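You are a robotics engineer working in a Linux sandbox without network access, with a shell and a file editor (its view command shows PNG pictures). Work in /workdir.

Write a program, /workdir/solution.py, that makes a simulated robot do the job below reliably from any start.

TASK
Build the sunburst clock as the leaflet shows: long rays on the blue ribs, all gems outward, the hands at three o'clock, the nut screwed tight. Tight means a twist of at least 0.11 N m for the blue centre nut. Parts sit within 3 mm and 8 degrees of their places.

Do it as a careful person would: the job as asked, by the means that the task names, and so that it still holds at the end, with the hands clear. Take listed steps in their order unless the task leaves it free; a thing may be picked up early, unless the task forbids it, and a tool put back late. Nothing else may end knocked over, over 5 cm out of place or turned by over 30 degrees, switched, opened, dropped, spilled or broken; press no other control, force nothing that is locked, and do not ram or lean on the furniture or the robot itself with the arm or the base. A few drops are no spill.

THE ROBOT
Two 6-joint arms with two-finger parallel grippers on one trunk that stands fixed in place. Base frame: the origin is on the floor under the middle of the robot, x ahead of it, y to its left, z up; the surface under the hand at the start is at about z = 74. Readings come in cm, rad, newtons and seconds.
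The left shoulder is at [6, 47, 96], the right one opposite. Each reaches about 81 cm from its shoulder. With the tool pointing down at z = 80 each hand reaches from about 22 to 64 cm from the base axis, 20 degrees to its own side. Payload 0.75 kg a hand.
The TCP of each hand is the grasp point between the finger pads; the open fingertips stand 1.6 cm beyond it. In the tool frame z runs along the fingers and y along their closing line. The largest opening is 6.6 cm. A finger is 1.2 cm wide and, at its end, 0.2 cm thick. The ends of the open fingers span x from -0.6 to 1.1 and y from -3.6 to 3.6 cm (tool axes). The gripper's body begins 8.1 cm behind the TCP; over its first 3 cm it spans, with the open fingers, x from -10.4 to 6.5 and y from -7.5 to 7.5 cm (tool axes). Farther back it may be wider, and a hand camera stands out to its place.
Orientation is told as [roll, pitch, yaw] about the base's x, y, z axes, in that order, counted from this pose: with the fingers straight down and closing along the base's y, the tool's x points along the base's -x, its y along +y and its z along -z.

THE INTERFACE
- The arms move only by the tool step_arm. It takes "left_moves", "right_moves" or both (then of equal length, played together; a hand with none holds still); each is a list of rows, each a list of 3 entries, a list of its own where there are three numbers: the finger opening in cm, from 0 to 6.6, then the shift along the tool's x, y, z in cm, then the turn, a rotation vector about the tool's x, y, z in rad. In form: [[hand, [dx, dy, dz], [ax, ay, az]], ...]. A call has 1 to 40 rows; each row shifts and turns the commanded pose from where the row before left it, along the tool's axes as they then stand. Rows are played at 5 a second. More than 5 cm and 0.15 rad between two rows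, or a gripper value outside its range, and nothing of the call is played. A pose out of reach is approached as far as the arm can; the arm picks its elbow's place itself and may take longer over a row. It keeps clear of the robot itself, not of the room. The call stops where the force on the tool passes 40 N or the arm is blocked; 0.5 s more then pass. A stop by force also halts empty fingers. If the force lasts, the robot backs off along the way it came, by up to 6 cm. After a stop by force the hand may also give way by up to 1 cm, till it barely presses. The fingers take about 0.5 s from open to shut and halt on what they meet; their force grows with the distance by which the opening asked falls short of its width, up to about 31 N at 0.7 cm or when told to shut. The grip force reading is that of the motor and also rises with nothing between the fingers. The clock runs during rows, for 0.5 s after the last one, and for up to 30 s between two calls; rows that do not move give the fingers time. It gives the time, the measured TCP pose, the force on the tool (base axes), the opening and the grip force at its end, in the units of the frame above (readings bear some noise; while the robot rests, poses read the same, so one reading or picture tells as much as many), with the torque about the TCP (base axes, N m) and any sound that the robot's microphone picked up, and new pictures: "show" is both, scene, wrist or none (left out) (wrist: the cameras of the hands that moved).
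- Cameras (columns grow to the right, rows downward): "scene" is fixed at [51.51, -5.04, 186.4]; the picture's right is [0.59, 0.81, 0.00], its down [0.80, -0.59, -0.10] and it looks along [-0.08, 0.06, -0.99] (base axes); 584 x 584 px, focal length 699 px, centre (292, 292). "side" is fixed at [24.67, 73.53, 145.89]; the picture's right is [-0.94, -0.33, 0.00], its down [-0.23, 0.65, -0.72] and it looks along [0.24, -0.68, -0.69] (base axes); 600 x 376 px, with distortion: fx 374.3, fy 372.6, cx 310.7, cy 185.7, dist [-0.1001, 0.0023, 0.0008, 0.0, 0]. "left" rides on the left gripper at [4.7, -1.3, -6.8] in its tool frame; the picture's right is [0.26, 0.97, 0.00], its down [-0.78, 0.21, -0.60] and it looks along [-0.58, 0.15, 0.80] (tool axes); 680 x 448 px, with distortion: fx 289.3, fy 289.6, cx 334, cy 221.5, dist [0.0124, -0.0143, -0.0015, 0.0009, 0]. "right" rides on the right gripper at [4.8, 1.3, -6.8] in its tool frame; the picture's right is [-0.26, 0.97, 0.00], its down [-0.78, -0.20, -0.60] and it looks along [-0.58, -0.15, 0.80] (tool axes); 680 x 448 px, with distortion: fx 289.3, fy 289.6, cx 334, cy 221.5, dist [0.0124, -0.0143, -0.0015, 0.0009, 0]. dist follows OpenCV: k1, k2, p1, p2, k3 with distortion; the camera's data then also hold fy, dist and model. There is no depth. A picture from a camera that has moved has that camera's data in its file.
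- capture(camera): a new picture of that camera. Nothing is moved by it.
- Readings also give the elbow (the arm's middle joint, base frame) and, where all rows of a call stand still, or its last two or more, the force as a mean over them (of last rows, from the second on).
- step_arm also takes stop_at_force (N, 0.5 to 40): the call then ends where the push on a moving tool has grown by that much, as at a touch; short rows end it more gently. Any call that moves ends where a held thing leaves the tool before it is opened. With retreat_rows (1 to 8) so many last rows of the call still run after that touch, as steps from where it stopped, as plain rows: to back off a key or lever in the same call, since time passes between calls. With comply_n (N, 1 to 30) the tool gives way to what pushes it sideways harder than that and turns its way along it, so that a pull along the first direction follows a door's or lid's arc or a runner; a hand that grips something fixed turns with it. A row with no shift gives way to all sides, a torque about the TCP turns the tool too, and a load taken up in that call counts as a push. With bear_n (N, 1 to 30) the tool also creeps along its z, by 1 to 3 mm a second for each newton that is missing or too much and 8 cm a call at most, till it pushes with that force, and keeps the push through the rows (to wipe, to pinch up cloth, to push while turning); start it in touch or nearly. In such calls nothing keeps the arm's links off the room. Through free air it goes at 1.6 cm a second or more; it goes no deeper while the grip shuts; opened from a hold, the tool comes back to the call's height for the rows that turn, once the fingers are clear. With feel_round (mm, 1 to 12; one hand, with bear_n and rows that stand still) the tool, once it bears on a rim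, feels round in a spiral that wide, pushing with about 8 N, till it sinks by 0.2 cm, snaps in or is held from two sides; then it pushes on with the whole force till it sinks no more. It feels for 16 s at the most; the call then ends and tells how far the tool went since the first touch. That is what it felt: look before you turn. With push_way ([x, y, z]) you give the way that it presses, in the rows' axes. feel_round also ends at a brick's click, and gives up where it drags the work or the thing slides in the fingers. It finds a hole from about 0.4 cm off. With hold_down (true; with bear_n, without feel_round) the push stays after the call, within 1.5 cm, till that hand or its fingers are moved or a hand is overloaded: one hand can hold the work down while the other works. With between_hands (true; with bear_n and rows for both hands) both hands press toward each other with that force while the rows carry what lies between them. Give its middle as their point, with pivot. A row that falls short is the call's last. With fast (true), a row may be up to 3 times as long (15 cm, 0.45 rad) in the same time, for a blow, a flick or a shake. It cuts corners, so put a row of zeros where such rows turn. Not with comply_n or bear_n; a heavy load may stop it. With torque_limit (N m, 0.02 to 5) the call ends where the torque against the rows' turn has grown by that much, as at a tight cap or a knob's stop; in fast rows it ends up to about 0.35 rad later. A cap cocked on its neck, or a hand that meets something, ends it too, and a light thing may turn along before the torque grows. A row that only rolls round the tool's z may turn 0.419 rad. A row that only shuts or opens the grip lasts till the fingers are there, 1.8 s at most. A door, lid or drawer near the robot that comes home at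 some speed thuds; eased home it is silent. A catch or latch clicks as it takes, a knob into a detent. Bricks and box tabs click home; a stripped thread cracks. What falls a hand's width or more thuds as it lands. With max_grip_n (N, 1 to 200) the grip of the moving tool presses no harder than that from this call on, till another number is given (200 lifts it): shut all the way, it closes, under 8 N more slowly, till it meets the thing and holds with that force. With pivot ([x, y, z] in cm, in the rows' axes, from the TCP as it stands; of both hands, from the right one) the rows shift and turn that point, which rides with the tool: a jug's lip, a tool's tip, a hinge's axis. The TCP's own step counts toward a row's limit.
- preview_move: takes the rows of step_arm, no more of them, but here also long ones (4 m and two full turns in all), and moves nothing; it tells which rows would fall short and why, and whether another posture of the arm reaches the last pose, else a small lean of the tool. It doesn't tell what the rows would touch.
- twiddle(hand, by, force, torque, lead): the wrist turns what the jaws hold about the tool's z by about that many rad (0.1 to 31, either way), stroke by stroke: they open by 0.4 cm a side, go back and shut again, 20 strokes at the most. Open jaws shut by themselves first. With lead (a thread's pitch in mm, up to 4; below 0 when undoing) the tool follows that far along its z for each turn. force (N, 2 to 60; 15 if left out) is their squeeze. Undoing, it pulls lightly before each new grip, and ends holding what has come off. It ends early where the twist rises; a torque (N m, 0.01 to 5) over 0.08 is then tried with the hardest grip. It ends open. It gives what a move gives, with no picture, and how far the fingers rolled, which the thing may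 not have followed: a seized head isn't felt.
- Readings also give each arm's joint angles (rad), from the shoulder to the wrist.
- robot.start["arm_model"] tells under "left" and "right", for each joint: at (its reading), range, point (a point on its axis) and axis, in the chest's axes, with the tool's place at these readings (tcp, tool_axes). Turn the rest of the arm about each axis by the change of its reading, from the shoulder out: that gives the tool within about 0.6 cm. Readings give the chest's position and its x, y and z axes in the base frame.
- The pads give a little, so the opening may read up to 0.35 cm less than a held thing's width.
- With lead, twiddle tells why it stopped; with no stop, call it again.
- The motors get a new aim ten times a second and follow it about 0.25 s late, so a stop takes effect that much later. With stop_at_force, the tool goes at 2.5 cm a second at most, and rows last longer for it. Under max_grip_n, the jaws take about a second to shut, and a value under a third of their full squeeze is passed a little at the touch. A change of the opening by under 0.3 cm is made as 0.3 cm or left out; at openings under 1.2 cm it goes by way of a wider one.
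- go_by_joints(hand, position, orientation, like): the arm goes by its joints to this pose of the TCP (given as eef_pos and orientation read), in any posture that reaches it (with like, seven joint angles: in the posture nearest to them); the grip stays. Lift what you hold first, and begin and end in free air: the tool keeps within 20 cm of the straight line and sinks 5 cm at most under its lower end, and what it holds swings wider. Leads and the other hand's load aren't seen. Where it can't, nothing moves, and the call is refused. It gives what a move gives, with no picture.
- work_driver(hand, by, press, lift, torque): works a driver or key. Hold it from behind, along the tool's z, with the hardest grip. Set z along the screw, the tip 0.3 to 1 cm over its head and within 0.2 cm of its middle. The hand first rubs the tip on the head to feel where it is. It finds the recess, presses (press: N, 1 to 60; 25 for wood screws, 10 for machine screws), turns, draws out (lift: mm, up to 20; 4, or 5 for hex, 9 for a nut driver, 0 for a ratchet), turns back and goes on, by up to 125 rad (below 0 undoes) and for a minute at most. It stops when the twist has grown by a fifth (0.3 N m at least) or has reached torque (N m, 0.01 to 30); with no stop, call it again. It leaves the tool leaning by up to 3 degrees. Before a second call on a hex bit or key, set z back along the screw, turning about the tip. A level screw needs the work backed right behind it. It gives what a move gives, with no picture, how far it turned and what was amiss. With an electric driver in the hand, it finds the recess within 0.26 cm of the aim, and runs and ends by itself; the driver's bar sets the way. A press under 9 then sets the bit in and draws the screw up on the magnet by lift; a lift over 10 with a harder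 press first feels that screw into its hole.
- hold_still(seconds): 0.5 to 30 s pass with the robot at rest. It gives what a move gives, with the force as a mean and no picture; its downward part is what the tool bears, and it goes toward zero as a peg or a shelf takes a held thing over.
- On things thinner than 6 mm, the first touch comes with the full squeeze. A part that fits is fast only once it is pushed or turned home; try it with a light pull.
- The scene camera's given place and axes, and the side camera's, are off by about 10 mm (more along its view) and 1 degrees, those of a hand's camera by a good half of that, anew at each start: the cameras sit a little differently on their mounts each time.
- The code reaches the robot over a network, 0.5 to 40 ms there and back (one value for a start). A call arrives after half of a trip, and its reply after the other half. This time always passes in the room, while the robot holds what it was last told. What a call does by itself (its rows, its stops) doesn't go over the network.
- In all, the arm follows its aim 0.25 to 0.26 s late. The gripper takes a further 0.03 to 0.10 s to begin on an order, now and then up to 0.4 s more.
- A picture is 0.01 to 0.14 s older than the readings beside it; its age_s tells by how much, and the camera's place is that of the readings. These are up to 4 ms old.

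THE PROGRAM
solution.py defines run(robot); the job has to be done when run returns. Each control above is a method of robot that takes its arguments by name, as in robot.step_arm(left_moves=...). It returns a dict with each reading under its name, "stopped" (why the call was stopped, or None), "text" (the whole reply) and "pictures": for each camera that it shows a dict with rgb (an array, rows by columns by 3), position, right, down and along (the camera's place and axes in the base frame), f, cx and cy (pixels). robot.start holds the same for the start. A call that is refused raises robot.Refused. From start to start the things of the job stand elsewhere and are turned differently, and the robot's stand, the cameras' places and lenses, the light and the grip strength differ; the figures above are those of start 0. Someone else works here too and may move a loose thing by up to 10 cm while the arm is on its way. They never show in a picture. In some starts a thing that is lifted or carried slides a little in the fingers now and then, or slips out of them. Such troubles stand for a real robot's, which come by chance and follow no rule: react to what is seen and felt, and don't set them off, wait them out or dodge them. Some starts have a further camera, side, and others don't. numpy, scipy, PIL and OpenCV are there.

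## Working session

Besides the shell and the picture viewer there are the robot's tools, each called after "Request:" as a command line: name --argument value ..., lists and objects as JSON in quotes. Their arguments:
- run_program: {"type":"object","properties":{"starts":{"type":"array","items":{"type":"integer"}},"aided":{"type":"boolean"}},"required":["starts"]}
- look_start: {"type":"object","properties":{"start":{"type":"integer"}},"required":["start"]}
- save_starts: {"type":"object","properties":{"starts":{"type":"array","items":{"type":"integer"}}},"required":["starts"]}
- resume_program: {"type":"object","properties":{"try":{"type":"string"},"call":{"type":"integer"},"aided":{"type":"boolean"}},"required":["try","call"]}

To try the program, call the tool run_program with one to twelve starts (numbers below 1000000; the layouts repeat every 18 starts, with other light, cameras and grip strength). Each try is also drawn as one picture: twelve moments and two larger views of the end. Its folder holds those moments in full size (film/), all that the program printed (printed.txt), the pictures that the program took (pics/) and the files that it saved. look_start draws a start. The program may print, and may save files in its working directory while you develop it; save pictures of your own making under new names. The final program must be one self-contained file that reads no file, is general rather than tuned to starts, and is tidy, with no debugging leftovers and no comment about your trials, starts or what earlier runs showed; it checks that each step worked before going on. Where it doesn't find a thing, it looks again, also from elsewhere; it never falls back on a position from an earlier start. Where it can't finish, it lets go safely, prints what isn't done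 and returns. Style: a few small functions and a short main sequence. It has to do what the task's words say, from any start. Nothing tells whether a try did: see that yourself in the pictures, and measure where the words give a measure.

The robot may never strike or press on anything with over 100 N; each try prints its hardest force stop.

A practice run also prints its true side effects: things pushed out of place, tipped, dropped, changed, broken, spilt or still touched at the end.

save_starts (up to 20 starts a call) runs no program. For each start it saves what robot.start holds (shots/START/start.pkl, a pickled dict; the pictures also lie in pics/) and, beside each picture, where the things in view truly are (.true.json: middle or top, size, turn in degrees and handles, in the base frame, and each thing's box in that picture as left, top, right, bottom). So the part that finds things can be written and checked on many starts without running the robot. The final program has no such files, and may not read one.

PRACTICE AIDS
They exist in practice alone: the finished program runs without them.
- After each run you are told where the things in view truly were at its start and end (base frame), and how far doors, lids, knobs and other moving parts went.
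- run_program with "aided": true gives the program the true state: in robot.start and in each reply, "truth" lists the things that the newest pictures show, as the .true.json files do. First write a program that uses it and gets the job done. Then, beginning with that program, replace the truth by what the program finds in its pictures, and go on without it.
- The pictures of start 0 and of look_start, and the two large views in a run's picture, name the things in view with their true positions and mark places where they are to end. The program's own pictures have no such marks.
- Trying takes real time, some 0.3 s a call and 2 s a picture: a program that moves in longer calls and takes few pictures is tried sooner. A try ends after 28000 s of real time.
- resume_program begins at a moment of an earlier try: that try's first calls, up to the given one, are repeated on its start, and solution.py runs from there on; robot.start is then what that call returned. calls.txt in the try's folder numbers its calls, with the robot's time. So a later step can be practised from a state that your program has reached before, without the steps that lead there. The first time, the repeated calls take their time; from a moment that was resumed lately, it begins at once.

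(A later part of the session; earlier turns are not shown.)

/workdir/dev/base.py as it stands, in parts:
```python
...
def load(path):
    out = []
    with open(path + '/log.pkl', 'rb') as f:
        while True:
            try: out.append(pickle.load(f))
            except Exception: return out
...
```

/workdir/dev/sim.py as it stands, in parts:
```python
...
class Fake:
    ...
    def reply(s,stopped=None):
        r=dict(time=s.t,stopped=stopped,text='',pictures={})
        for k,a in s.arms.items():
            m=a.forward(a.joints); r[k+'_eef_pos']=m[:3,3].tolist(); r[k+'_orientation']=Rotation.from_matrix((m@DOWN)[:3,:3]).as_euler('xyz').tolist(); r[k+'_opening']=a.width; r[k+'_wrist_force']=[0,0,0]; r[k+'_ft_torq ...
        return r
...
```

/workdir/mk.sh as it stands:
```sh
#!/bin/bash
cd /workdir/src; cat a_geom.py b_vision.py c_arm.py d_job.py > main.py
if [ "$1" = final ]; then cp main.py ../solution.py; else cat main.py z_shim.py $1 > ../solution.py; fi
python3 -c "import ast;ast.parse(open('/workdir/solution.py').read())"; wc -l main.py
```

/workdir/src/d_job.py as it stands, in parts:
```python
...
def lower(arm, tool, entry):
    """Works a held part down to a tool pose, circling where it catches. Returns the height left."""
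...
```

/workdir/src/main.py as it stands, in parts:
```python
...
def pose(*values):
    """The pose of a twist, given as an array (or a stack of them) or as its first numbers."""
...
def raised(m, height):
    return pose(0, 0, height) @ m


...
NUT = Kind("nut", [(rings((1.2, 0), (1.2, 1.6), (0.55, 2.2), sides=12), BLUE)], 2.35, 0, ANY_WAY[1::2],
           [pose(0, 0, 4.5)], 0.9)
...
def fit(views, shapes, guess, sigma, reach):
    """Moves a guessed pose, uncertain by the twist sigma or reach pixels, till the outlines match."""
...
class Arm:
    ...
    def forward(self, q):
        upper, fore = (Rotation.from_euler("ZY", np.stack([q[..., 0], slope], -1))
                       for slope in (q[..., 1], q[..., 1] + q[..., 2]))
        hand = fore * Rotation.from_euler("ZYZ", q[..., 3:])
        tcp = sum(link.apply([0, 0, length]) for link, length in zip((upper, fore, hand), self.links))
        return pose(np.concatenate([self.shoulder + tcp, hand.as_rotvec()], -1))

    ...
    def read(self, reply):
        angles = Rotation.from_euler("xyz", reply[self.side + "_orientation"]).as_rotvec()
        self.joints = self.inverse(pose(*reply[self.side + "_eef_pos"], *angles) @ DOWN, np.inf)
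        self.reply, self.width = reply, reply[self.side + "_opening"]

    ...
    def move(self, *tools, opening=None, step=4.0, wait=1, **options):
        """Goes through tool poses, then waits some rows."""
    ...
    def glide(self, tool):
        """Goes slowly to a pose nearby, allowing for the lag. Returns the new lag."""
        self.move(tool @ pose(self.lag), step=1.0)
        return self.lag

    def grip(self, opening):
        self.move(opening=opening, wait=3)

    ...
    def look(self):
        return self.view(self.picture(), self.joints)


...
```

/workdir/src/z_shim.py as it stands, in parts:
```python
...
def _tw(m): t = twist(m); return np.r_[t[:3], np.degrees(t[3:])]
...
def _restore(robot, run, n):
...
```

Request:
run_program --starts '[0,3,14,8,7]'

```text
start 0: the program ran to its end; ended at 720 s after 348 calls; force stops 0; side effects: none; picture: runs/014_start0/film.png
truly, at the start (base frame, cm): long ray middle [46.2, 37.0, 75.8], turned -25.0 degrees; short ray middle [38.8, -34.0, 75.8], turned -179.0 degrees; short ray middle [28.7, -31.2, 75.8], turned -2.0 degrees; long ray middle [53.8, 28.5, 75.8], turned -91.0 degrees; short ray middle [33.3, -23.9, 75.8], turned -99.0 degrees; short ray middle [31.1, -18.0, 75.8], turned -92.0 degrees; long ray middle [53.8, 23.5, 75.8], turned -90.0 degrees; short ray middle [37.3, 40.6, 75.8], turned 51.0 degrees; short ray middle [36.4, 27.1, 75.8], turned -44.0 degrees; long ray middle [46.6, 14.0, 75.8], turned 76.0 degrees; short ray middle [27.7, 25.0, 75.8], turned -180.0 degrees; short ray middle [31.1, 21.5, 75.8], turned 2.0 degrees; clock dial middle [52.3, -27.2, 75.7], turned -84.0 degrees; hour hand middle [46.1, -43.3, 75.4], turned 123.0 degrees; minute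 hand middle [44.2, -38.5, 75.4], turned -90.0 degrees; blue centre nut middle [43.5, 25.5, 76.1], turned -90.0 degrees
truly, at the end (base frame, cm): long ray middle [43.3, 7.6, 77.9], turned 1.0 degrees; short ray middle [47.5, -8.2, 77.9], turned -150.0 degrees; short ray middle [39.7, -8.3, 77.9], turned 151.0 degrees; long ray middle [34.4, -1.7, 77.9], turned 92.0 degrees; short ray middle [36.8, -5.5, 77.9], turned 120.0 degrees; short ray middle [50.4, -5.3, 77.9], turned -119.0 degrees; long ray middle [52.6, -1.3, 77.9], turned -89.0 degrees; short ray middle [39.5, 5.2, 77.9], turned 31.0 degrees; short ray middle [36.7, 2.3, 77.9], turned 60.0 degrees; long ray middle [43.7, -10.6, 77.9], turned -179.0 degrees; short ray middle [47.3, 5.4, 77.9], turned -29.0 degrees; short ray middle [50.2, 2.5, 77.9], turned -60.0 degrees; clock dial middle [43.5, -1.5, 79.0], turned -90.0 degrees; hour hand middle [46.1, -43.3, 75.4], turned 123.0 degrees; minute hand middle [44.2, -38.5, 75.4], turned -90.0 degrees; blue centre nut middle [43.5, 25.5, 76.1], turned -90.0 degrees
Not finished: the hour hand will not go on
cpu 68 sim 720.2 calls 349

start 3: the program ran to its end; ended at 940 s after 460 calls; force stops 0; side effects: none; picture: runs/014_start3/film.png
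truly, at the start (base frame, cm): long ray middle [54.9, 43.2, 75.5], turned 134.0 degrees; short ray middle [34.9, -36.1, 75.8], turned -102.0 degrees; short ray middle [34.1, -31.0, 75.8], turned -98.0 degrees; long ray middle [58.6, 32.8, 75.8], turned 102.0 degrees; short ray middle [34.4, -24.3, 75.8], turned 20.0 degrees; short ray middle [43.4, -20.9, 75.8], turned -155.0 degrees; long ray middle [58.8, 23.5, 75.8], turned -90.0 degrees; short ray middle [42.2, 36.0, 75.8], turned 32.0 degrees; short ray middle [36.0, 27.5, 75.8], turned -95.0 degrees; long ray middle [60.0, 17.2, 75.8], turned -125.0 degrees; short ray middle [47.5, 21.9, 75.8], turned 85.0 degrees; short ray middle [32.1, 16.1, 75.7], turned -41.0 degrees; clock dial middle [53.9, -20.5, 75.7], turned 1.0 degrees; hour hand middle [61.3, -36.3, 75.4], turned 168.0 degrees; minute hand middle [49.2, -38.5, 75.4], turned -90.0 degrees; blue centre nut middle [49.0, 30.5, 76.1], turned 67.0 degrees
truly, at the end (base frame, cm): long ray middle [48.4, 7.6, 77.9], turned 1.0 degrees; short ray middle [41.8, -5.5, 77.9], turned 121.0 degrees; short ray middle [52.5, -8.3, 77.9], turned -149.0 degrees; long ray middle [39.4, -1.6, 77.9], turned 91.0 degrees; short ray middle [55.3, 2.5, 77.9], turned -59.0 degrees; short ray middle [44.7, -8.3, 77.9], turned 151.0 degrees; long ray middle [57.6, -1.4, 77.9], turned -89.0 degrees; short ray middle [55.3, -5.3, 77.9], turned -119.0 degrees; short ray middle [41.7, 2.4, 77.9], turned 61.0 degrees; long ray middle [48.6, -10.6, 77.9], turned -179.0 degrees; short ray middle [44.5, 5.2, 77.9], turned 31.0 degrees; short ray middle [52.3, 5.4, 77.9], turned -29.0 degrees; clock dial middle [48.5, -1.5, 79.0], turned -90.0 degrees; hour hand middle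 [61.3, -36.3, 75.4], turned 168.0 degrees; minute hand middle [49.2, -38.5, 75.4], turned -90.0 degrees; blue centre nut middle [49.0, 30.5, 76.1], turned 67.0 degrees
Not finished: the hour hand will not go on
cpu 115 sim 939.6 calls 461

start 14: the program ran to its end; ended at 1320 s after 572 calls; force stops 0; side effects: none; picture: runs/014_start14/film.png
truly, at the start (base frame, cm): long ray middle [56.3, 33.2, 75.5], turned -123.0 degrees; short ray middle [45.9, -47.7, 75.8], turned -143.0 degrees; short ray middle [44.5, -41.5, 75.8], turned -88.0 degrees; long ray middle [61.3, 20.6, 75.8], turned -99.0 degrees; short ray middle [46.3, -34.4, 75.8], turned 88.0 degrees; short ray middle [36.9, -22.7, 75.6], turned -70.0 degrees; long ray middle [63.8, 13.5, 75.8], turned -90.0 degrees; short ray middle [43.9, 26.1, 75.8], turned -146.0 degrees; short ray middle [44.5, 18.5, 75.8], turned -91.0 degrees; long ray middle [63.8, 8.5, 75.8], turned -89.0 degrees; short ray middle [44.5, 13.5, 75.8], turned -92.0 degrees; short ray middle [37.0, 6.6, 75.7], turned 135.0 degrees; clock dial middle [60.8, -35.0, 75.7], turned 38.0 degrees; hour hand middle [63.3, -48.5, 75.4], turned -90.0 degrees; minute hand middle [54.2, -48.5, 75.4], turned -90.0 degrees; blue centre nut middle [51.4, 17.1, 76.1], turned 54.0 degrees
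truly, at the end (base frame, cm): long ray middle [62.7, -11.3, 77.9], turned -89.0 degrees; short ray middle [46.8, -15.5, 77.9], turned 121.0 degrees; short ray middle [49.7, -18.4, 77.9], turned 151.0 degrees; long ray middle [44.5, -11.6, 77.9], turned 92.0 degrees; short ray middle [57.4, -4.6, 77.9], turned -29.0 degrees; short ray middle [57.6, -18.2, 77.9], turned -149.0 degrees; long ray middle [53.7, -20.6, 77.9], turned -179.0 degrees; short ray middle [60.3, -7.4, 77.9], turned -59.0 degrees; short ray middle [44.6, 18.5, 75.8], turned -91.0 degrees; long ray middle [53.4, -2.4, 77.9], turned 1.0 degrees; short ray middle [60.4, -15.3, 77.9], turned -119.0 degrees; short ray middle [49.5, -4.7, 77.9], turned 31.0 degrees; clock dial middle [53.5, -11.5, 79.0], turned -89.0 degrees; hour hand middle [63.3, -48.5, 75.4], turned -90.0 degrees; minute hand middle [54.2, -48.5, 75.4], turned -90.0 degrees; blue centre nut middle [51.4, 17.1, 76.1], turned 54.0 degrees
Not finished: the hour hand will not go on
cpu 146 sim 1320.4 calls 573

start 8: the program ran to its end; ended at 907 s after 407 calls; force stops 0; side effects: none; picture: runs/014_start8/film.png
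truly, at the start (base frame, cm): long ray middle [49.6, 38.9, 75.8], turned -69.0 degrees; short ray middle [31.1, -32.5, 75.8], turned -43.0 degrees; short ray middle [34.5, -26.5, 75.8], turned -88.0 degrees; long ray middle [53.8, 33.5, 75.8], turned -91.0 degrees; short ray middle [37.1, -20.8, 75.8], turned -68.0 degrees; short ray middle [36.2, -14.9, 75.8], turned -122.0 degrees; long ray middle [53.8, 28.5, 75.8], turned -90.0 degrees; short ray middle [38.4, 43.6, 75.8], turned -87.0 degrees; short ray middle [34.0, 33.9, 75.8], turned 78.0 degrees; long ray middle [54.0, 21.7, 75.8], turned -53.0 degrees; short ray middle [34.5, 28.5, 75.8], turned -92.0 degrees; short ray middle [39.5, 18.6, 75.8], turned 91.0 degrees; clock dial middle [51.0, -22.0, 75.7], turned -84.0 degrees; hour hand middle [54.7, -41.3, 75.0], turned 141.0 degrees; minute hand middle [44.2, -33.5, 75.4], turned -90.0 degrees; blue centre nut middle [45.6, 32.3, 76.1], turned 8.0 degrees
truly, at the end (base frame, cm): long ray middle [52.6, 3.5, 77.9], turned -90.0 degrees; short ray middle [36.7, -0.4, 77.9], turned 120.0 degrees; short ray middle [47.4, -3.3, 77.9], turned -150.0 degrees; long ray middle [43.6, 12.6, 77.9], turned -1.0 degrees; short ray middle [39.6, -3.3, 77.9], turned 150.0 degrees; short ray middle [50.3, -0.5, 77.9], turned -120.0 degrees; long ray middle [43.5, -5.6, 77.9], turned -180.0 degrees; short ray middle [47.5, 10.3, 77.9], turned -31.0 degrees; short ray middle [50.4, 7.4, 77.9], turned -60.0 degrees; long ray middle [34.4, 3.6, 77.9], turned 90.0 degrees; short ray middle [39.7, 10.4, 77.9], turned 30.0 degrees; short ray middle [36.8, 7.5, 77.9], turned 59.0 degrees; clock dial middle [43.5, 3.5, 79.0], turned -90.0 degrees; hour hand middle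 [43.5, 2.3, 80.2], turned 180.0 degrees; minute hand middle [45.7, 3.6, 81.1], turned -88.0 degrees; blue centre nut middle [43.5, 3.5, 83.2], turned 33.0 degrees
Not finished: nut
cpu 69 sim 906.7 calls 408

start 7: the program ran to its end; ended at 947 s after 407 calls; force stops 0; side effects: none; picture: runs/014_start7/film.png
truly, at the start (base frame, cm): long ray middle [53.4, 38.8, 74.6], turned 79.0 degrees; short ray middle [34.9, -43.2, 75.8], turned -78.0 degrees; short ray middle [40.4, -36.4, 75.8], turned -3.0 degrees; long ray middle [53.8, 23.5, 75.8], turned -91.0 degrees; short ray middle [34.7, -29.5, 75.8], turned 173.0 degrees; short ray middle [25.8, -26.5, 74.6], turned 25.0 degrees; long ray middle [53.8, 18.5, 75.8], turned -90.0 degrees; short ray middle [26.2, 36.5, 74.6], turned -15.0 degrees; short ray middle [34.5, 23.5, 75.8], turned -91.0 degrees; long ray middle [50.4, 15.2, 75.8], turned 93.0 degrees; short ray middle [31.0, 16.7, 75.8], turned -69.0 degrees; short ray middle [33.3, 10.2, 75.8], turned 119.0 degrees; clock dial middle [53.2, -29.0, 75.7], turned 169.0 degrees; hour hand middle [46.5, -48.9, 75.4], turned 108.0 degrees; minute hand middle [44.2, -43.5, 75.4], turned -90.0 degrees; blue centre nut middle [42.4, 26.6, 76.1], turned 162.0 degrees
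truly, at the end (base frame, cm): long ray middle [43.4, -15.6, 77.9], turned 179.0 degrees; short ray middle [50.4, -2.6, 77.9], turned -61.0 degrees; short ray middle [50.3, -10.5, 77.9], turned -121.0 degrees; long ray middle [43.7, 2.6, 77.9], turned -1.0 degrees; short ray middle [39.5, -13.2, 77.9], turned 149.0 degrees; short ray middle [25.8, -26.5, 74.6], turned 25.0 degrees; long ray middle [52.6, -6.6, 77.9], turned -92.0 degrees; short ray middle [26.2, 36.5, 74.6], turned -15.0 degrees; short ray middle [39.7, 0.4, 77.9], turned 29.0 degrees; long ray middle [34.4, -6.4, 77.9], turned 90.0 degrees; short ray middle [36.8, -2.5, 77.9], turned 59.0 degrees; short ray middle [36.7, -10.3, 77.9], turned 119.0 degrees; clock dial middle [53.2, -29.0, 75.7], turned 169.0 degrees; hour hand middle [46.5, -48.9, 75.4], turned 109.0 degrees; minute hand middle [44.1, -43.5, 75.4], turned -90.0 degrees; blue centre nut middle [42.4, 26.6, 76.1], turned 162.0 degrees
Not finished: the short ray will not go on
cpu 118 sim 947.4 calls 408
```

```bash
cd /workdir/runs; for s in 0 3 14; do echo == $s; awk '/NEXT hour/{f=1} f' 014_start$s/trace.txt | cut -c1-200 | head -24; done
```

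```text
== 0
[296 618s] NEXT hour hand
[296 618s] route hour hand [ 47.15 -41.83  74.97] right grip [ 0.44 -0.12  1.81] tilt 6 to [0. 0.] None
[299 630s]       fit measure hour hand 1 sup 0.47 sc 61 at [ 47.71 -42.77  74.99] moved [ 0.01 -0.07  0.02 -0.03 -0.03  1.16]
[299 630s]       fit measure hour hand 1 sup 0.52 sc 63 at [ 47.66 -42.76  74.95] moved [ 0.05 -0.1  -0.05 -0.95 -4.36  2.3 ]
[299 630s]    located hour hand [  47.71  -42.77   74.99   -0.05    0.03 -153.84] tilt 0
[299 630s] route hour hand [ 47.71 -42.77  74.99] right grip [0.46 0.   1.81] tilt 6 to [0. 0.] None
[301 633s]       fit measure hour hand 2 sup 0.50 sc 90 at [ 47.51 -42.44  75.01] moved [ 0.03 -0.38  0.04  0.22 -0.06  7.1 ]
[301 633s]       fit measure hour hand 2 sup 0.37 sc 103 at [ 47.65 -42.53  75.26] moved [-0.05 -0.24  0.27  8.91 -1.03  6.42]
[301 633s] MISHAP the hour hand is not where it was
[302 634s]    grip 4.6 4.6 [ 47.27 -42.2   78.76]
[305 642s] parts 13 built nut(43.6,25.6,15) minute hand(42.1,-37.9,0) hour hand(41.6,-7.9,-130)
[305 642s] NEXT hour hand
[305 642s] MISHAP no hand can take the hour hand from where it seems to lie
[306 642s] parts 13 built nut(43.6,25.6,15) minute hand(42.1,-37.9,0) hour hand(48.3,-6.2,-70)
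[306 642s] NEXT hour hand
[306 642s] MISHAP no hand can take the hour hand from where it seems to lie
[320 665s] parts 13 built nut(43.8,26.1,15) minute hand(42.3,-38.2,0) hour hand(54.3,5.3,45)
[320 665s] NEXT hour hand
[320 665s] route hour hand [54.32  5.33 74.97] left grip [-0.22  0.13  2.  ] tilt 26 to [0. 0.] None
[322 672s]       fit measure hour hand 1 sup 0.33 sc 25 at [53.35  2.59 75.02] moved [ 0.36 -0.23  0.05  0.07 -0.17  5.26]
[322 672s]       fit measure hour hand 1 sup 0.50 sc 35 at [53.09  2.39 75.42] moved [ 0.04 -0.21  0.42 -2.93 -0.46  6.72]
[322 672s]    located hour hand [53.09  2.39 75.42 -2.67 -1.48 46.71] tilt 3
[322 672s] MISHAP no hand can take the hour hand from where it seems to lie
[323 674s]    grip 6.6 6.6 [48.77  0.77 82.31]
== 3
[414 853s] NEXT hour hand
[414 853s] route hour hand [ 62.06 -35.18  75.34] right grip [ 0.5  -0.29  1.8 ] tilt 12 to [0. 0.] None
[417 865s]       fit measure hour hand 1 sup 0.38 sc 51 at [ 62.66 -35.56  75.34] moved [-0.02 -0.01  0.01  0.06 -0.09  0.94]
[417 865s]       fit measure hour hand 1 sup 0.50 sc 56 at [ 62.61 -35.66  75.2 ] moved [  0.09  -0.02  -0.1   -0.2  -10.58   2.1 ]
[417 865s] MISHAP the hour hand is not where it was
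[418 866s]    grip 6.6 6.61 [ 64.44 -36.76  85.26]
[421 874s] parts 13 built nut(50.0,30.6,15) minute hand(47.8,-38.7,0) hour hand(57.0,0.3,45)
[421 874s] NEXT hour hand
[421 874s] MISHAP no hand can take the hour hand from where it seems to lie
[422 874s] parts 13 built nut(50.0,30.6,15) minute hand(47.8,-38.7,0) hour hand(55.3,-6.7,-15)
[422 874s] NEXT hour hand
[422 874s] MISHAP no hand can take the hour hand from where it seems to lie
[436 899s] parts 13 built nut(50.0,30.6,15) minute hand(47.8,-38.7,0) hour hand(59.5,0.3,10)
[436 899s] NEXT hour hand
[436 899s] MISHAP no hand can take the hour hand from where it seems to lie
[437 902s]    grip 6.6 6.61 [40.73 38.28 95.04]
[440 907s] parts 13 built nut(50.0,30.6,15) minute hand(47.8,-38.7,0) hour hand(43.3,-3.4,-135)
[440 907s] NEXT hour hand
[440 907s] MISHAP no hand can take the hour hand from where it seems to lie
[441 907s] parts 13 built nut(50.0,30.6,15) minute hand(47.8,-38.7,0) hour hand(55.3,3.6,15)
[441 907s] NEXT hour hand
[441 907s] MISHAP no hand can take the hour hand from where it seems to lie
[442 907s] parts 13 built nut(50.0,30.6,15) minute hand(47.8,-38.7,0) hour hand(57.0,-3.4,-45)
[442 907s] NEXT hour hand
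== 14
[520 1219s] NEXT hour hand
[520 1219s] route hour hand [ 62.29 -48.18  75.34] right grip [-0.14  0.14  1.88] tilt 6 to [0. 0.] None
[522 1223s]       fit measure hour hand 1 sup 0.28 sc 62 at [ 62.42 -48.87  75.32] moved [-0.06  0.12 -0.02 -0.06 -0.02  2.87]
[522 1223s]       fit measure hour hand 1 sup 0.35 sc 66 at [ 62.48 -48.6   74.83] moved [  0.03   0.38  -0.47   2.41 -10.52  -2.02]
[522 1223s] MISHAP the hour hand is not where it was
[523 1225s]    grip 6.6 6.54 [ 62.21 -52.8   84.61]
[526 1232s] parts 13 built nut(51.3,17.1,15) minute hand(52.5,-48.2,0) hour hand(32.0,8.6,85)
[526 1232s] NEXT hour hand
[526 1232s] route hour hand [32.05  8.56 75.34] left grip [0.2  0.   1.88] tilt 6 to [0. 0.] [ 40.48   0.31  75.34   0.     0.   -88.49]
[528 1240s]       fit measure hour hand 1 sup 0.21 sc 14 at [32.3   9.17 74.34] moved [-0.03 -0.14  0.   -0.1   0.01  4.82]
[528 1240s]       fit measure hour hand 1 sup 0.20 sc 17 at [32.34  8.99 75.15] moved [ 0.16 -0.14 -0.15 -3.09  1.47  5.49]
[528 1240s] MISHAP the hour hand is not where it was
[529 1241s]    grip 6.6 6.6 [34.34  5.16 85.12]
[532 1248s] parts 13 built nut(51.3,17.1,15) minute hand(52.5,-48.2,0) hour hand(59.8,-5.4,75)
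[532 1248s] NEXT hour hand
[532 1248s] MISHAP no hand can take the hour hand from where it seems to lie
[546 1272s] parts 13 built nut(51.5,17.3,15) minute hand(52.3,-48.4,0) hour hand(56.5,-12.9,-60)
[546 1272s] NEXT hour hand
[546 1272s] MISHAP no hand can take the hour hand from where it seems to lie
[547 1275s]    grip 6.6 6.6 [44.36 28.13 95.47]
[550 1280s] parts 13 built nut(51.3,17.1,15) minute hand(52.5,-48.2,0) hour hand(56.3,-3.7,45)
[550 1280s] NEXT hour hand
[550 1280s] MISHAP no hand can take the hour hand from where it seems to lie
[551 1280s] parts 13 built nut(51.3,17.1,15) minute hand(52.5,-48.2,0) hour hand(61.8,-8.7,45)
```

```bash
cd /workdir/runs; awk '/NEXT nut/{f=1} f' 014_start8/trace.txt | cut -c1-700 | tail -40
```

```text
[383 794s]       fit measure nut 1 sup 0.97 sc 55 at [45.61 32.23 75.03] moved [ 0.18 -0.2   0.03 -0.03  0.71 -0.56]
[383 794s]    located nut [45.59 32.26 74.98  0.02  0.06 15.27] tilt 0
[383 794s] route nut [45.59 32.26 74.98] left grip [-0.02  0.08  1.8 ] tilt 0 to [0. 0.] None
[385 796s]       fit measure nut 2 sup 0.83 sc 124 at [45.63 32.25 75.04] moved [ 0.04 -0.02  0.06 -0.03  0.04 -1.62]
[385 796s]       fit measure nut 2 sup 0.92 sc 128 at [45.68 32.21 75.15] moved [ 0.07 -0.07  0.17 -0.27 -1.01 -1.88]
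[385 796s]    located nut [45.63 32.25 75.04 -0.04  0.03 13.65] tilt 0
[386 798s]       glide left [45.59 32.32 77.54] err mm [-0.6   0.53  0.19] deg [0.2  0.34 0.12] lag [ 0.95 -0.48  1.43] F [-0.5, -0.5, 2.0]
[387 799s]       glide left [45.59 32.32 76.84] err mm [ 1.12 -0.16 -0.34] deg [-0.13 -0.5  -0.51] lag [ 2.07 -0.64  1.09] F [0.5, 0.1, 2.9]
[388 800s]    grip 0 2.16 [45.63 32.33 76.72]
[390 804s]       fit look_at_held held 1 sup 0.84 sc 36 at [43.75  3.21 84.53] moved [-0.08 -0.01 -0.01  0.14  0.18 -0.13]
[390 804s]       fit look_at_held held 1 sup 0.84 sc 37 at [43.76  3.2  84.55] moved [-0.07 -0.03 -0.03  0.87 -0.57 -0.31]
[390 804s]       fit follow_clock clock 1 sup 0.87 sc 1149 at [43.62  3.53 77.08] moved [ 0.07  0.03  0.   -0.02 -0.13  0.04]
[390 804s] NUT HOVER [  -0.01   -0.01    1.67 -142.67  109.74    0.36]
[391 806s]       glide left [43.61  3.51 85.15] err mm [ 2.27  2.52 -2.38] deg [ 0.28 -0.18  0.59] lag [ 3.59  1.32 -4.27] F [3.2, -2.8, 2.6]
[392 807s]       glide left [43.61  3.51 84.55] err mm [-1.34 -0.07  0.82] deg [0.21 0.09 0.03] lag [ 2.24  1.18 -3.46] F [-5.9, 6.8, 0.0]
[393 810s]       stage goal 0.50 err mm [0.93 1.44] h 0.53 F [-1.3, 1.9, 4.0]
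[394 813s]       stage goal -0.27 err mm [1.59 0.48] h 0.52 F [-10.1, 12.0, 8.4]
[395 816s]       stage goal -0.28 err mm [1.72 0.4 ] h 0.52 F [-10.0, 11.2, 9.5]
[396 819s]       stage goal -0.28 err mm [1.8  0.52] h 0.52 F [6.3, -8.5, 4.9]
[397 822s]       stage goal -0.28 err mm [1.81 0.43] h 0.52 F [-9.9, 11.9, 9.3]
[397 822s]    lower 0.52 span 58.0
[398 822s]       fit _nutlook nut 1 sup 0.91 sc 36 at [43.62  3.35 82.11] moved [ 0.01 -0.17  0.03  0.26 -0.04 -3.35]
[398 822s] NUTLOOK lowered [ 0.01 -0.17  5.03  0.26 -0.04 -3.35] 0.90625 tool [  0.    -0.21   6.68  -0.24   0.45 104.56] 2.13
[399 850s] !! twiddle the arm has no room for the strokes ['fingers rolled: 5.288', 'strokes: 5', 'stopped: the arm has no room for the strokes']
[399 850s] time: 850.0 | left_eef_pos: [43.59, 3.6, 83.2] | left_orientation: [-0.007, -0.016, 2.362] | left_wrist_force: [2.6, -2.3, 0.2] | left_ft_torque: [-0.02, 0.04, -0.02] | left_opening: 2.31 | left_grip_force: 16.3 | left_joint angles: [0.859, 0.972, 0.0, 0.761, -0.005, 1.426, -3.063] | left_elbow: [24.4, 25.7, 108.01] | right_eef_pos: [20.17, -67.94, 104.13] | right_orientation: [0.049, -0.021, 0.003] | right_wrist_force: [-0.3, 1.6, 0.2] | right_ft_torque: [0.01, 0.0, -0.01] | right_opening: 3.2 | right_grip_force: 0.1 | right_joint angles: [-1.009, -0.328, 0.0, 1.974, 0.042, 1.525, -1.016] | right_elbow: [3.9, -43.6, 126.3] | chest position: [0.0, -0.01, 96.02] | chest axes: [[1.0
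[400 850s]       fit _nutlook nut 1 sup 0.89 sc 52 at [43.56  3.42 82.15] moved [-0.06 -0.1   0.07  0.09 -0.1   1.2 ]
[400 850s] NUTLOOK tw0 [-0.06 -0.1   5.07  0.09 -0.1   1.2 ] 0.8888888888888888 tool [ -0.08  -0.14   6.3    0.25  -0.29 135.89] 2.31
[401 874s] !! twiddle the arm has no room for the strokes ['fingers rolled: 0.052', 'strokes: 3', 'stopped: the arm has no room for the strokes']
[401 874s] time: 873.8 | left_eef_pos: [43.36, 3.69, 82.55] | left_orientation: [-0.021, -0.019, 2.356] | left_wrist_force: [0.5, -0.3, 0.4] | left_ft_torque: [-0.1, 0.02, -0.03] | left_opening: 2.16 | left_grip_force: 13.5 | left_joint angles: [0.866, 0.969, 0.0, 0.787, -0.019, 1.405, -3.06] | left_elbow: [24.18, 25.62, 108.1] | right_eef_pos: [20.16, -67.95, 104.12] | right_orientation: [0.049, -0.019, 0.003] | right_wrist_force: [0.1, -0.2, -0.6] | right_ft_torque: [0.0, 0.0, -0.02] | right_opening: 3.2 | right_grip_force: 0.0 | right_joint angles: [-1.011, -0.328, 0.0, 1.974, 0.042, 1.525, -1.016] | right_elbow: [3.9, -43.6, 126.3] | chest position: [0.01, -0.01, 96.02] | chest axes: [[1
[402 874s]       fit _nutlook nut 1 sup 0.88 sc 50 at [43.51  3.32 82.19] moved [-0.1  -0.2   0.11 -0.02  0.06 -1.2 ]
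[402 874s] NUTLOOK tw1 [-0.1  -0.2   5.11 -0.02  0.06 -1.2 ] 0.8823529411764706 tool [ -0.31  -0.05   5.65   0.06  -1.32 135.53] 2.16
[403 904s] !! twiddle the arm has no room for the strokes ['fingers rolled: 0.593', 'strokes: 3', 'stopped: the arm has no room for the strokes']
[403 904s] time: 903.9 | left_eef_pos: [43.37, 3.7, 82.4] | left_orientation: [-0.027, -0.007, 2.73] | left_wrist_force: [-0.3, 1.5, -0.6] | left_mean force: [-1.12, 1.18, -0.08] | left_ft_torque: [-0.04, -0.03, 0.02] | left_opening: 2.13 | left_grip_force: 13.2 | left_joint angles: [0.866, 0.969, 0.0, 0.794, -0.021, 1.396, -2.684] | left_elbow: [24.18, 25.62, 108.1] | right_eef_pos: [20.16, -67.95, 104.12] | right_orientation: [0.049, -0.019, 0.003] | right_wrist_force: [0.5, -0.6, 0.4] | right_mean force: [-0.13, 0.15, 0.12] | right_ft_torque: [0.02, -0.01, -0.01] | right_opening: 3.2 | right_grip_force: 0.1 | right_joint angles: [-1.011, -0.328, 0.0, 1.974, 0.042, 1.525, -1.016] | right_e
[404 904s]       fit _nutlook nut 1 sup 0.85 sc 41 at [43.58  3.41 82.17] moved [-0.04 -0.11  0.09  0.08  0.    3.47]
[404 904s] NUTLOOK tw2 [-0.04 -0.11  5.09  0.08  0.    3.47] 0.8484848484848485 tool [ -0.3   -0.04   5.5   -0.45  -1.42 156.97] 2.13
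[404 904s]    rebase [ 0.05  0.08 -0.77 -2.    0.54 52.68]
[405 905s]    grip 4 4.03 [43.32  3.49 82.59]
[407 907s]       fit _nutlook nut 1 sup 0.87 sc 58 at [43.51  3.43 82.  ] moved [-0.11 -0.1  -0.08 -0.03  0.06  1.79]
[407 907s] NUTLOOK end [-0.11 -0.1   4.92 -0.03  0.06  1.79] 0.8695652173913043 tool [ -0.43  -0.01  10.46  -0.23  -1.14 156.83] 4.03
[407 907s] STUCK nut
```

```bash
cd /workdir; tail -22 runs/014_start8/calls.txt | cut -c1-260; ls runs/014_start8/pics | tail -12; python3 - <<'E'
import cv2,numpy as np,glob
fs=sorted(glob.glob('runs/014_start8/pics/*left.png'))[-6:]
ims=[cv2.resize(cv2.imread(f)[20:280,150:470],None,fx=1.6,fy=1.6,interpolation=cv2.INTER_CUBIC) for f in fs]
cv2.imwrite('pics/m.png',np.vstack([np.hstack(ims[:3]),np.hstack(ims[3:])]))
E
```

```text
386 797.7 s step_arm
387 798.7 s step_arm
388 800.0 s step_arm
389 804.1 s step_arm
390 804.2 s capture
391 805.7 s step_arm
392 806.7 s step_arm
393 809.8 s step_arm
394 813.0 s step_arm
395 816.1 s step_arm
396 819.0 s step_arm
397 822.0 s step_arm
398 822.0 s capture
399 850.0 s twiddle
400 850.0 s capture
401 873.8 s twiddle
402 873.8 s capture
403 903.9 s twiddle
404 903.9 s capture
405 905.4 s step_arm
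406 906.7 s step_arm
407 906.7 s capture
438_left.json
438_left.png
446_left.json
446_left.png
449_left.json
449_left.png
451_left.json
451_left.png
454_left.json
454_left.png
457_left.json
457_left.png
```

View /workdir/pics/m.png

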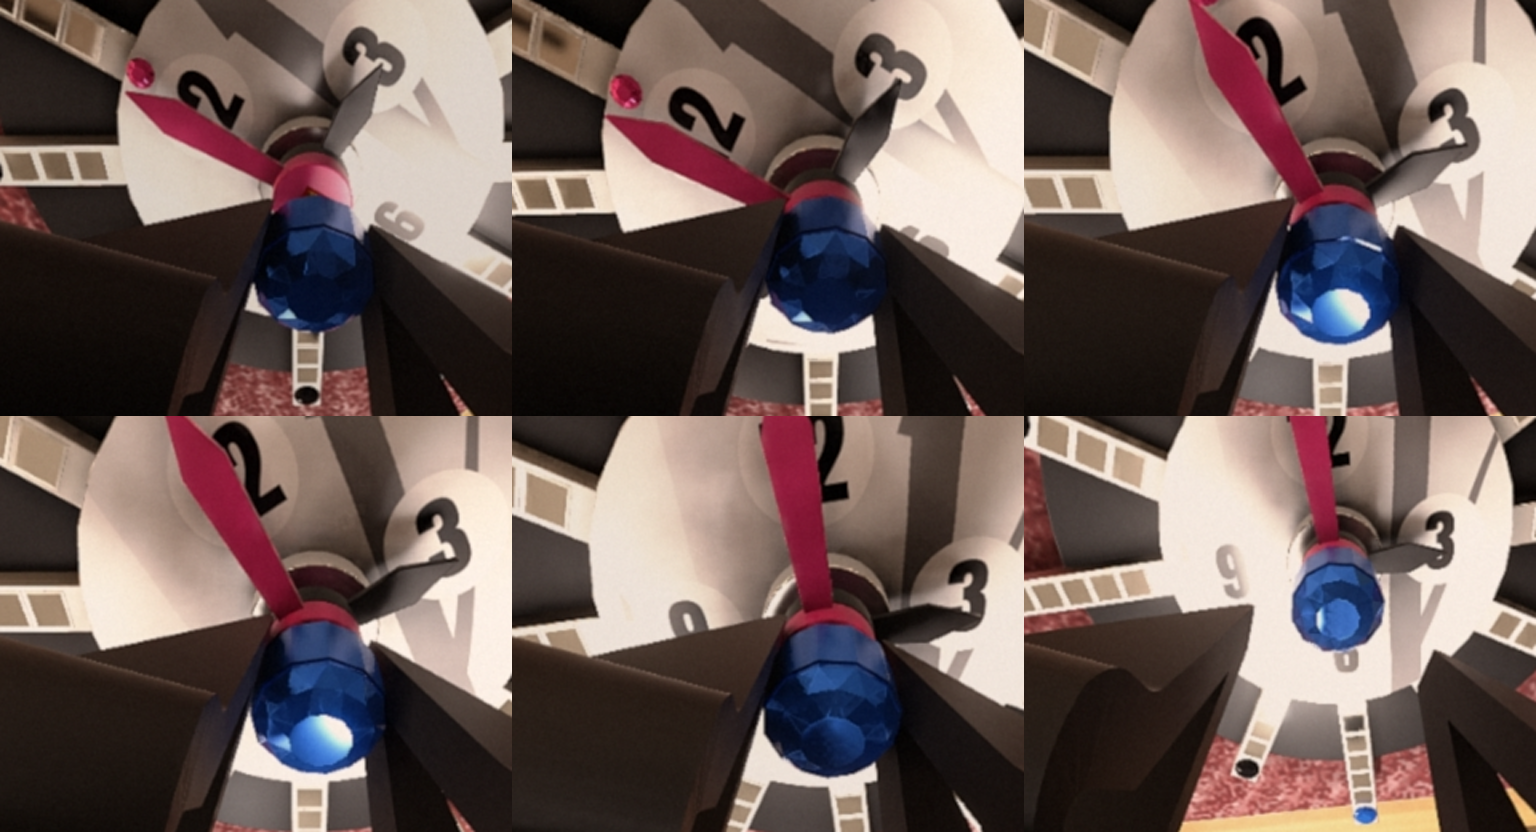

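```bash
cd /workdir; cat > /tmp/x_nut2.py <<'E'
def _nutlook(job, tag):
    arm = job.active; v = arm.look()
    f = fit([v], NUT.shapes, job.bench.clock @ pose(0, 0, 4.8), (0.2, 0.2, 0.5, 0.02, 0.02, 0.3), 12)
    print('NUTLOOK', tag, _tw(inv(job.bench.clock) @ f.pose), round(f.support, 2), 'tool', (inv(job.bench.clock) @ arm.tool)[:3, 3], arm.width)
def _run(robot):
    job = _restore(robot, '014_start8', 390); arm = job.active; seat = NUT.seats[0]
    tool = job.bench.clock @ seat @ inv(job.held.pose)
    h = lower(arm, tool, NUT.entry)
    def say(tag): print(tag, 'j6 %.2f/%.2f' % (arm.joints[5], arm.aim[5]), 'h %.2f' % (arm.tool - tool)[2, 3], 'xy', (arm.tool - tool)[:2, 3], 'w', arm.width, 'F', arm.reply['left_wrist_force'], 'T', arm.reply['left_ft_torque'], 't', arm.reply['time'])
    def roll(to, **k):
        q = arm.aim.copy(); q[5] = to; arm.move(arm.forward(q + arm.offsets), **k)
    arm.move(raised(arm.aimed, 0.4)); say('eased')
    try:
        for stroke in range(7):
            for to in np.linspace(arm.aim[5], 2.6, 4)[1:]:
                roll(to, torque_limit=0.12); say(f's{stroke}')
            arm.grip(3.3); _nutlook(job, stroke); roll(2.6 - 10 * np.pi / 6); arm.grip(0)
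    except Mishap as e:
        say('stop'); print(arm.reply['text'][-300:])
    r = robot.hold_still(seconds=1); arm.read(r); say('still')
    arm.grip(3.3); _nutlook(job, 'open'); arm.move(raised(arm.tool, 5)); _nutlook(job, 'end')
E
./mk.sh /tmp/x_nut2.py
```

```text
997 main.py
```

Request:
resume_program --try "014_start8" --call 390

```text
start 8: the program ran to its end; ended at 982 s after 62 calls; force stops 0; side effects: none; picture: runs/015_start8/film.png
truly, at the start (base frame, cm): long ray middle [49.6, 38.9, 75.8], turned -69.0 degrees; short ray middle [31.1, -32.5, 75.8], turned -43.0 degrees; short ray middle [34.5, -26.5, 75.8], turned -88.0 degrees; long ray middle [53.8, 33.5, 75.8], turned -91.0 degrees; short ray middle [37.1, -20.8, 75.8], turned -68.0 degrees; short ray middle [36.2, -14.9, 75.8], turned -122.0 degrees; long ray middle [53.8, 28.5, 75.8], turned -90.0 degrees; short ray middle [38.4, 43.6, 75.8], turned -87.0 degrees; short ray middle [34.0, 33.9, 75.8], turned 78.0 degrees; long ray middle [54.0, 21.7, 75.8], turned -53.0 degrees; short ray middle [34.5, 28.5, 75.8], turned -92.0 degrees; short ray middle [39.5, 18.6, 75.8], turned 91.0 degrees; clock dial middle [51.0, -22.0, 75.7], turned -84.0 degrees; hour hand middle [54.7, -41.3, 75.0], turned 141.0 degrees; minute hand middle [44.2, -33.5, 75.4], turned -90.0 degrees; blue centre nut middle [45.6, 32.3, 76.1], turned 8.0 degrees
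truly, at the end (base frame, cm): long ray middle [52.7, 3.5, 77.9], turned -89.0 degrees; short ray middle [36.8, -0.5, 77.9], turned 120.0 degrees; short ray middle [47.5, -3.4, 77.9], turned -150.0 degrees; long ray middle [43.6, 12.5, 77.9], turned 0.0 degrees; short ray middle [39.7, -3.4, 77.9], turned 151.0 degrees; short ray middle [50.3, -0.5, 77.9], turned -120.0 degrees; long ray middle [43.6, -5.7, 77.9], turned -179.0 degrees; short ray middle [50.3, 7.4, 77.9], turned -60.0 degrees; long ray middle [34.5, 3.4, 77.9], turned 90.0 degrees; short ray middle [39.7, 10.2, 77.9], turned 29.0 degrees; short ray middle [36.8, 7.4, 77.9], turned 59.0 degrees; clock dial middle [43.6, 3.5, 79.0], turned -90.0 degrees; hour hand middle [43.6, 2.2, 80.2], turned 180.0 degrees; minute hand middle [45.7, 3.4, 81.1], turned -90.0 degrees; blue centre nut middle [54.3, -8.2, 76.2], turned 28.0 degrees; clock back middle [43.6, 3.4, 78.7], turned -90.0 degrees
.25 xy [ 0.25 -0.15] w 0.0 F [-1.9, 2.0, -1.1] T [-0.12, -0.18, 0.04] t 848.1
s1 j6 0.84/0.85 h 1.32 xy [ 0.23 -0.09] w 0.0 F [-6.8, 7.1, -1.1] T [-0.18, -0.15, 0.02] t 851.5
s1 j6 2.58/2.60 h 1.26 xy [ 0.27 -0.11] w 0.0 F [-6.0, 6.8, -1.5] T [-0.11, -0.13, 0.01] t 854.8
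NUTLOOK 1 [-0.11  0.14  5.02 -0.03 -0.11  0.19] 0.0 tool [ 0.26 -0.12  7.41] 3.3
s2 j6 -0.91/-0.89 h 1.21 xy [ 0.17 -0.07] w 0.0 F [-3.1, 4.1, -1.6] T [-0.13, -0.17, -0.09] t 870.4
s2 j6 0.84/0.85 h 1.48 xy [ 0.27 -0.12] w 0.0 F [-5.3, 6.8, -1.1] T [-0.08, -0.07, 0.01] t 873.7
s2 j6 2.59/2.60 h 1.46 xy [ 0.26 -0.1 ] w 0.0 F [3.8, -4.8, -0.3] T [0.15, 0.17, 0.07] t 877.0
NUTLOOK 2 [-0.11  0.14  5.14 -0.06  0.11  0.5 ] 0.0 tool [ 0.25 -0.12  7.61] 3.3
s3 j6 -0.91/-0.89 h 1.08 xy [ 0.14 -0.06] w 0.0 F [-4.0, 3.9, -1.7] T [-0.17, -0.19, 0.0] t 892.2
s3 j6 0.84/0.85 h 1.41 xy [ 0.23 -0.11] w 0.0 F [-6.8, 7.5, -1.2] T [-0.14, -0.15, 0.02] t 895.6
s3 j6 2.58/2.60 h 1.45 xy [ 0.25 -0.14] w 0.0 F [2.6, -3.9, 0.0] T [0.18, 0.07, -0.02] t 898.9
NUTLOOK 3 [-0.1   0.14  5.2  -0.01 -0.01  2.83] 0.04 tool [ 0.23 -0.15  7.6 ] 3.3
s4 j6 -0.90/-0.89 h 1.25 xy [ 0.21 -0.21] w 0.0 F [6.4, -6.8, -0.2] T [0.09, 0.03, -0.02] t 914.1
s4 j6 0.84/0.85 h 1.28 xy [ 0.28 -0.13] w 0.0 F [1.0, -1.7, -0.3] T [0.0, -0.04, 0.04] t 917.5
s4 j6 2.59/2.60 h 1.30 xy [ 0.28 -0.12] w 0.0 F [1.9, -1.9, 0.1] T [-0.04, -0.09, 0.01] t 920.8
NUTLOOK 4 [-0.14  0.15  5.03 -0.06 -0.08 -0.35] 0.0 tool [ 0.26 -0.14  7.47] 3.3
s5 j6 -0.90/-0.89 h 1.20 xy [ 0.14 -0.09] w 0.0 F [-3.5, 4.1, -1.5] T [-0.14, -0.16, -0.01] t 935.6
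s5 j6 0.84/0.85 h 1.51 xy [ 0.23 -0.2 ] w 0.0 F [-0.8, 1.4, 0.0] T [0.02, -0.01, 0.02] t 939.0
s5 j6 2.59/2.60 h 1.35 xy [ 0.28 -0.1 ] w 0.0 F [-7.0, 7.9, -1.6] T [-0.17, -0.13, 0.02] t 942.3
NUTLOOK 5 [-0.11  0.15  5.05 -0.11  0.12  1.7 ] 0.0 tool [ 0.26 -0.12  7.5 ] 3.3
s6 j6 -0.90/-0.89 h 1.53 xy [ 0.22 -0.23] w 0.0 F [5.0, -6.3, 0.6] T [0.21, 0.1, 0.01] t 957.9
s6 j6 0.84/0.85 h 1.22 xy [ 0.27 -0.12] w 0.0 F [2.1, -2.2, 0.4] T [-0.03, -0.04, -0.01] t 961.3
s6 j6 2.59/2.60 h 1.57 xy [ 0.32 -0.22] w 0.0 F [4.4, -4.3, 1.1] T [0.19, 0.11, -0.02] t 964.6
NUTLOOK 6 [-0.1   0.13  5.03 -0.01  0.1   2.56] 0.0 tool [ 0.31 -0.24  7.72] 3.3
still j6 -2.64/-2.64 h 1.43 xy [ 0.29 -0.2 ] w 0.0 F [2.7, -4.1, 0.0] T [0.2, 0.12, -0.02] t 978.4
NUTLOOK open [ 0.11  0.09  4.87  0.04 -0.02  2.14] 0.0 tool [ 0.27 -0.22  7.58] 3.3
NUTLOOK end [-0.13  0.04  5.1  -0.02 -0.19 -2.05] 0.0 tool [ 0.59 -0.26 12.49] 3.3
cpu 3 sim 981.8 calls 63
```

```bash
cd /workdir; head -12 runs/015_start8/printed.txt | cut -c1-200; head -20 runs/015_start8/trace.txt | cut -c1-220; grep -c . runs/014_start8/trace.txt; grep -n "NUT HOVER" runs/014_start8/trace.txt; python3 - <<'E'
import pickle,sys
sys.path.insert(0,'dev'); import base
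a=base.load('/workdir/runs/014_start8'); b=base.load('/workdir/runs/015_start8')
for r in (a[390]['reply'],a[389]['reply'],b[0]['reply']): print(r.get('time'),r.get('left_eef_pos'),r.get('left_orientation'),r.get('left_opening'))
E
```

```text
eased j6 -2.67/-2.66 h 0.76 xy [ 0.25 -0.05] w 2.13 F [0.0, -0.3, -3.2] T [-0.15, -0.13, -0.02] t 822.3
s0 j6 -0.92/-0.91 h 0.87 xy [ 0.2  -0.13] w 2.13 F [2.0, -2.2, -1.4] T [-0.04, -0.14, 0.0] t 825.6
s0 j6 0.84/0.85 h 1.07 xy [ 0.15 -0.07] w 2.13 F [-4.2, 4.8, -1.6] T [-0.17, -0.11, 0.0] t 829.0
s0 j6 2.59/2.60 h 1.00 xy [ 0.25 -0.12] w 2.13 F [8.4, -9.3, -0.3] T [0.16, 0.08, -0.01] t 832.4
NUTLOOK 0 [-0.08  0.12  4.97 -0.03  0.13 -0.7 ] 0.0 tool [ 0.26 -0.17  7.15] 3.33
s1 j6 -0.90/-0.89 h 1.25 xy [ 0.25 -0.15] w 0.0 F [-1.9, 2.0, -1.1] T [-0.12, -0.18, 0.04] t 848.1
s1 j6 0.84/0.85 h 1.32 xy [ 0.23 -0.09] w 0.0 F [-6.8, 7.1, -1.1] T [-0.18, -0.15, 0.02] t 851.5
s1 j6 2.58/2.60 h 1.26 xy [ 0.27 -0.11] w 0.0 F [-6.0, 6.8, -1.5] T [-0.11, -0.13, 0.01] t 854.8
NUTLOOK 1 [-0.11  0.14  5.02 -0.03 -0.11  0.19] 0.0 tool [ 0.26 -0.12  7.41] 3.3
s2 j6 -0.91/-0.89 h 1.21 xy [ 0.17 -0.07] w 0.0 F [-3.1, 4.1, -1.6] T [-0.13, -0.17, -0.09] t 870.4
s2 j6 0.84/0.85 h 1.48 xy [ 0.27 -0.12] w 0.0 F [-5.3, 6.8, -1.1] T [-0.08, -0.07, 0.01] t 873.7
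s2 j6 2.59/2.60 h 1.46 xy [ 0.26 -0.1 ] w 0.0 F [3.8, -4.8, -0.3] T [0.15, 0.17, 0.07] t 877.0
[1 805s]       glide left [43.61  3.51 85.15] err mm [ 2.16  2.52 -2.38] deg [ 0.3  -0.3   0.59] lag [ 2.98  1.22 -4.16] F [3.2, -3.5, 2.3]
[2 806s]       glide left [43.61  3.51 84.55] err mm [-0.63  0.42 -0.37] deg [-0.    0.45  0.09] lag [ 2.34  1.59 -4.56] F [-8.8, 9.6, -0.2]
[3 809s]       stage goal 0.50 err mm [1.18 0.97] h 0.54 F [2.0, -3.7, 0.4]
[4 812s]       stage goal -0.26 err mm [1.33 0.71] h 0.52 F [-11.1, 11.9, 7.9]
[5 815s]       stage goal -0.28 err mm [ 3.3  -2.81] h 0.71 F [10.1, -10.4, 3.7]
[6 818s]       stage goal -0.09 err mm [ 1.95 -2.34] h 0.70 F [10.0, -11.4, 2.7]
[7 821s]       stage goal -0.10 err mm [ 2.98 -3.19] h 0.74 F [6.0, -8.6, 0.1]
[7 821s]    lower 0.74 span 58.0
[12 834s]    grip 3.3 3.33 [43.88  3.36 84.23]
[13 834s]       fit _nutlook nut 1 sup 0.00 sc -24 at [43.54  3.64 82.05] moved [-0.08  0.12  0.17 -0.03  0.13 -0.7 ]
[15 845s]    grip 0 0.0 [43.9   3.4  84.45]
[19 857s]    grip 3.3 3.3 [43.88  3.41 84.49]
[20 857s]       fit _nutlook nut 1 sup 0.00 sc -24 at [43.5   3.66 82.1 ] moved [-0.11  0.14  0.22 -0.03 -0.11  0.19]
[22 867s]    grip 0 0.0 [43.81  3.41 84.4 ]
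[26 879s]    grip 3.3 3.3 [43.87  3.41 84.69]
[27 879s]       fit _nutlook nut 1 sup 0.00 sc -24 at [43.51  3.67 82.22] moved [-0.11  0.14  0.34 -0.06  0.11  0.5 ]
[29 889s]    grip 0 0.0 [43.86  3.36 84.64]
[33 901s]    grip 3.3 3.3 [43.85  3.38 84.68]
[34 901s]       fit _nutlook nut 1 sup 0.04 sc -23 at [43.52  3.67 82.28] moved [-0.1   0.14  0.4  -0.01 -0.01  2.83]
[36 911s]    grip 0 0.0 [43.84  3.34 84.68]
678
651:[390 804s] NUT HOVER [  -0.01   -0.01    1.67 -142.67  109.74    0.36]
None None None None
804.1 [43.72, 3.65, 85.59] [-0.005, -0.019, 1.822] 2.16
804.2 [43.67, 3.64, 85.6] [-0.005, -0.019, 1.822] 2.16
```

```bash
cd /workdir; cat > /tmp/x_nut3.py <<'E'
def _nutlook(job, tag):
    arm = job.active; v = arm.look()
    f = fit([v], NUT.shapes, job.bench.clock @ pose(0, 0, 4.8), (0.2, 0.2, 0.5, 0.02, 0.02, 0.3), 12)
    print('NUTLOOK', tag, _tw(inv(job.bench.clock) @ f.pose)[:3], round(f.support, 2), 'tool', (inv(job.bench.clock) @ arm.tool)[:3, 3], arm.width)
    return f.support
def _run(robot):
    job = _restore(robot, '014_start8', 390); arm = job.active; seat = NUT.seats[0]
    tool = job.bench.clock @ seat @ inv(job.held.pose)
    def say(tag): print(tag, 'j6 %.2f/%.2f' % (arm.joints[5], arm.aim[5]), 'h %.2f' % (arm.tool - tool)[2, 3], 'xy', (arm.tool - tool)[:2, 3], 'w', arm.width, 'Fz', arm.reply['left_wrist_force'][2], 'T', arm.reply['left_ft_torque'][2], 't', arm.reply['time'])
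    for h in (1.9, 1.3, 0.9): lag = arm.glide(raised(tool, h)); say(h)
    arm.move(raised(arm.aimed, -0.7), step=0.3); say('down')
    def roll(to, dz=0, **k):
        q = arm.aim.copy(); q[5] = to; arm.move(raised(arm.forward(q + arm.offsets), dz), **k)
    try:
        for stroke in range(4):
            for to in np.linspace(arm.aim[5], 2.6, 4)[1:]:
                roll(to, -0.03, torque_limit=0.12); say(f's{stroke}')
            arm.grip(3.3)
            if _nutlook(job, stroke) < 0.4: return
            roll(2.6 - 10 * np.pi / 6); arm.grip(0); say('regrip')
    except Mishap as e:
        say('stop'); print(arm.reply['text'][-300:])
    r = robot.hold_still(seconds=1); arm.read(r); say('still')
    arm.grip(3.3); _nutlook(job, 'open'); arm.move(raised(arm.tool, 5)); _nutlook(job, 'end')
E
./mk.sh /tmp/x_nut3.py
```

```text
997 main.py
```

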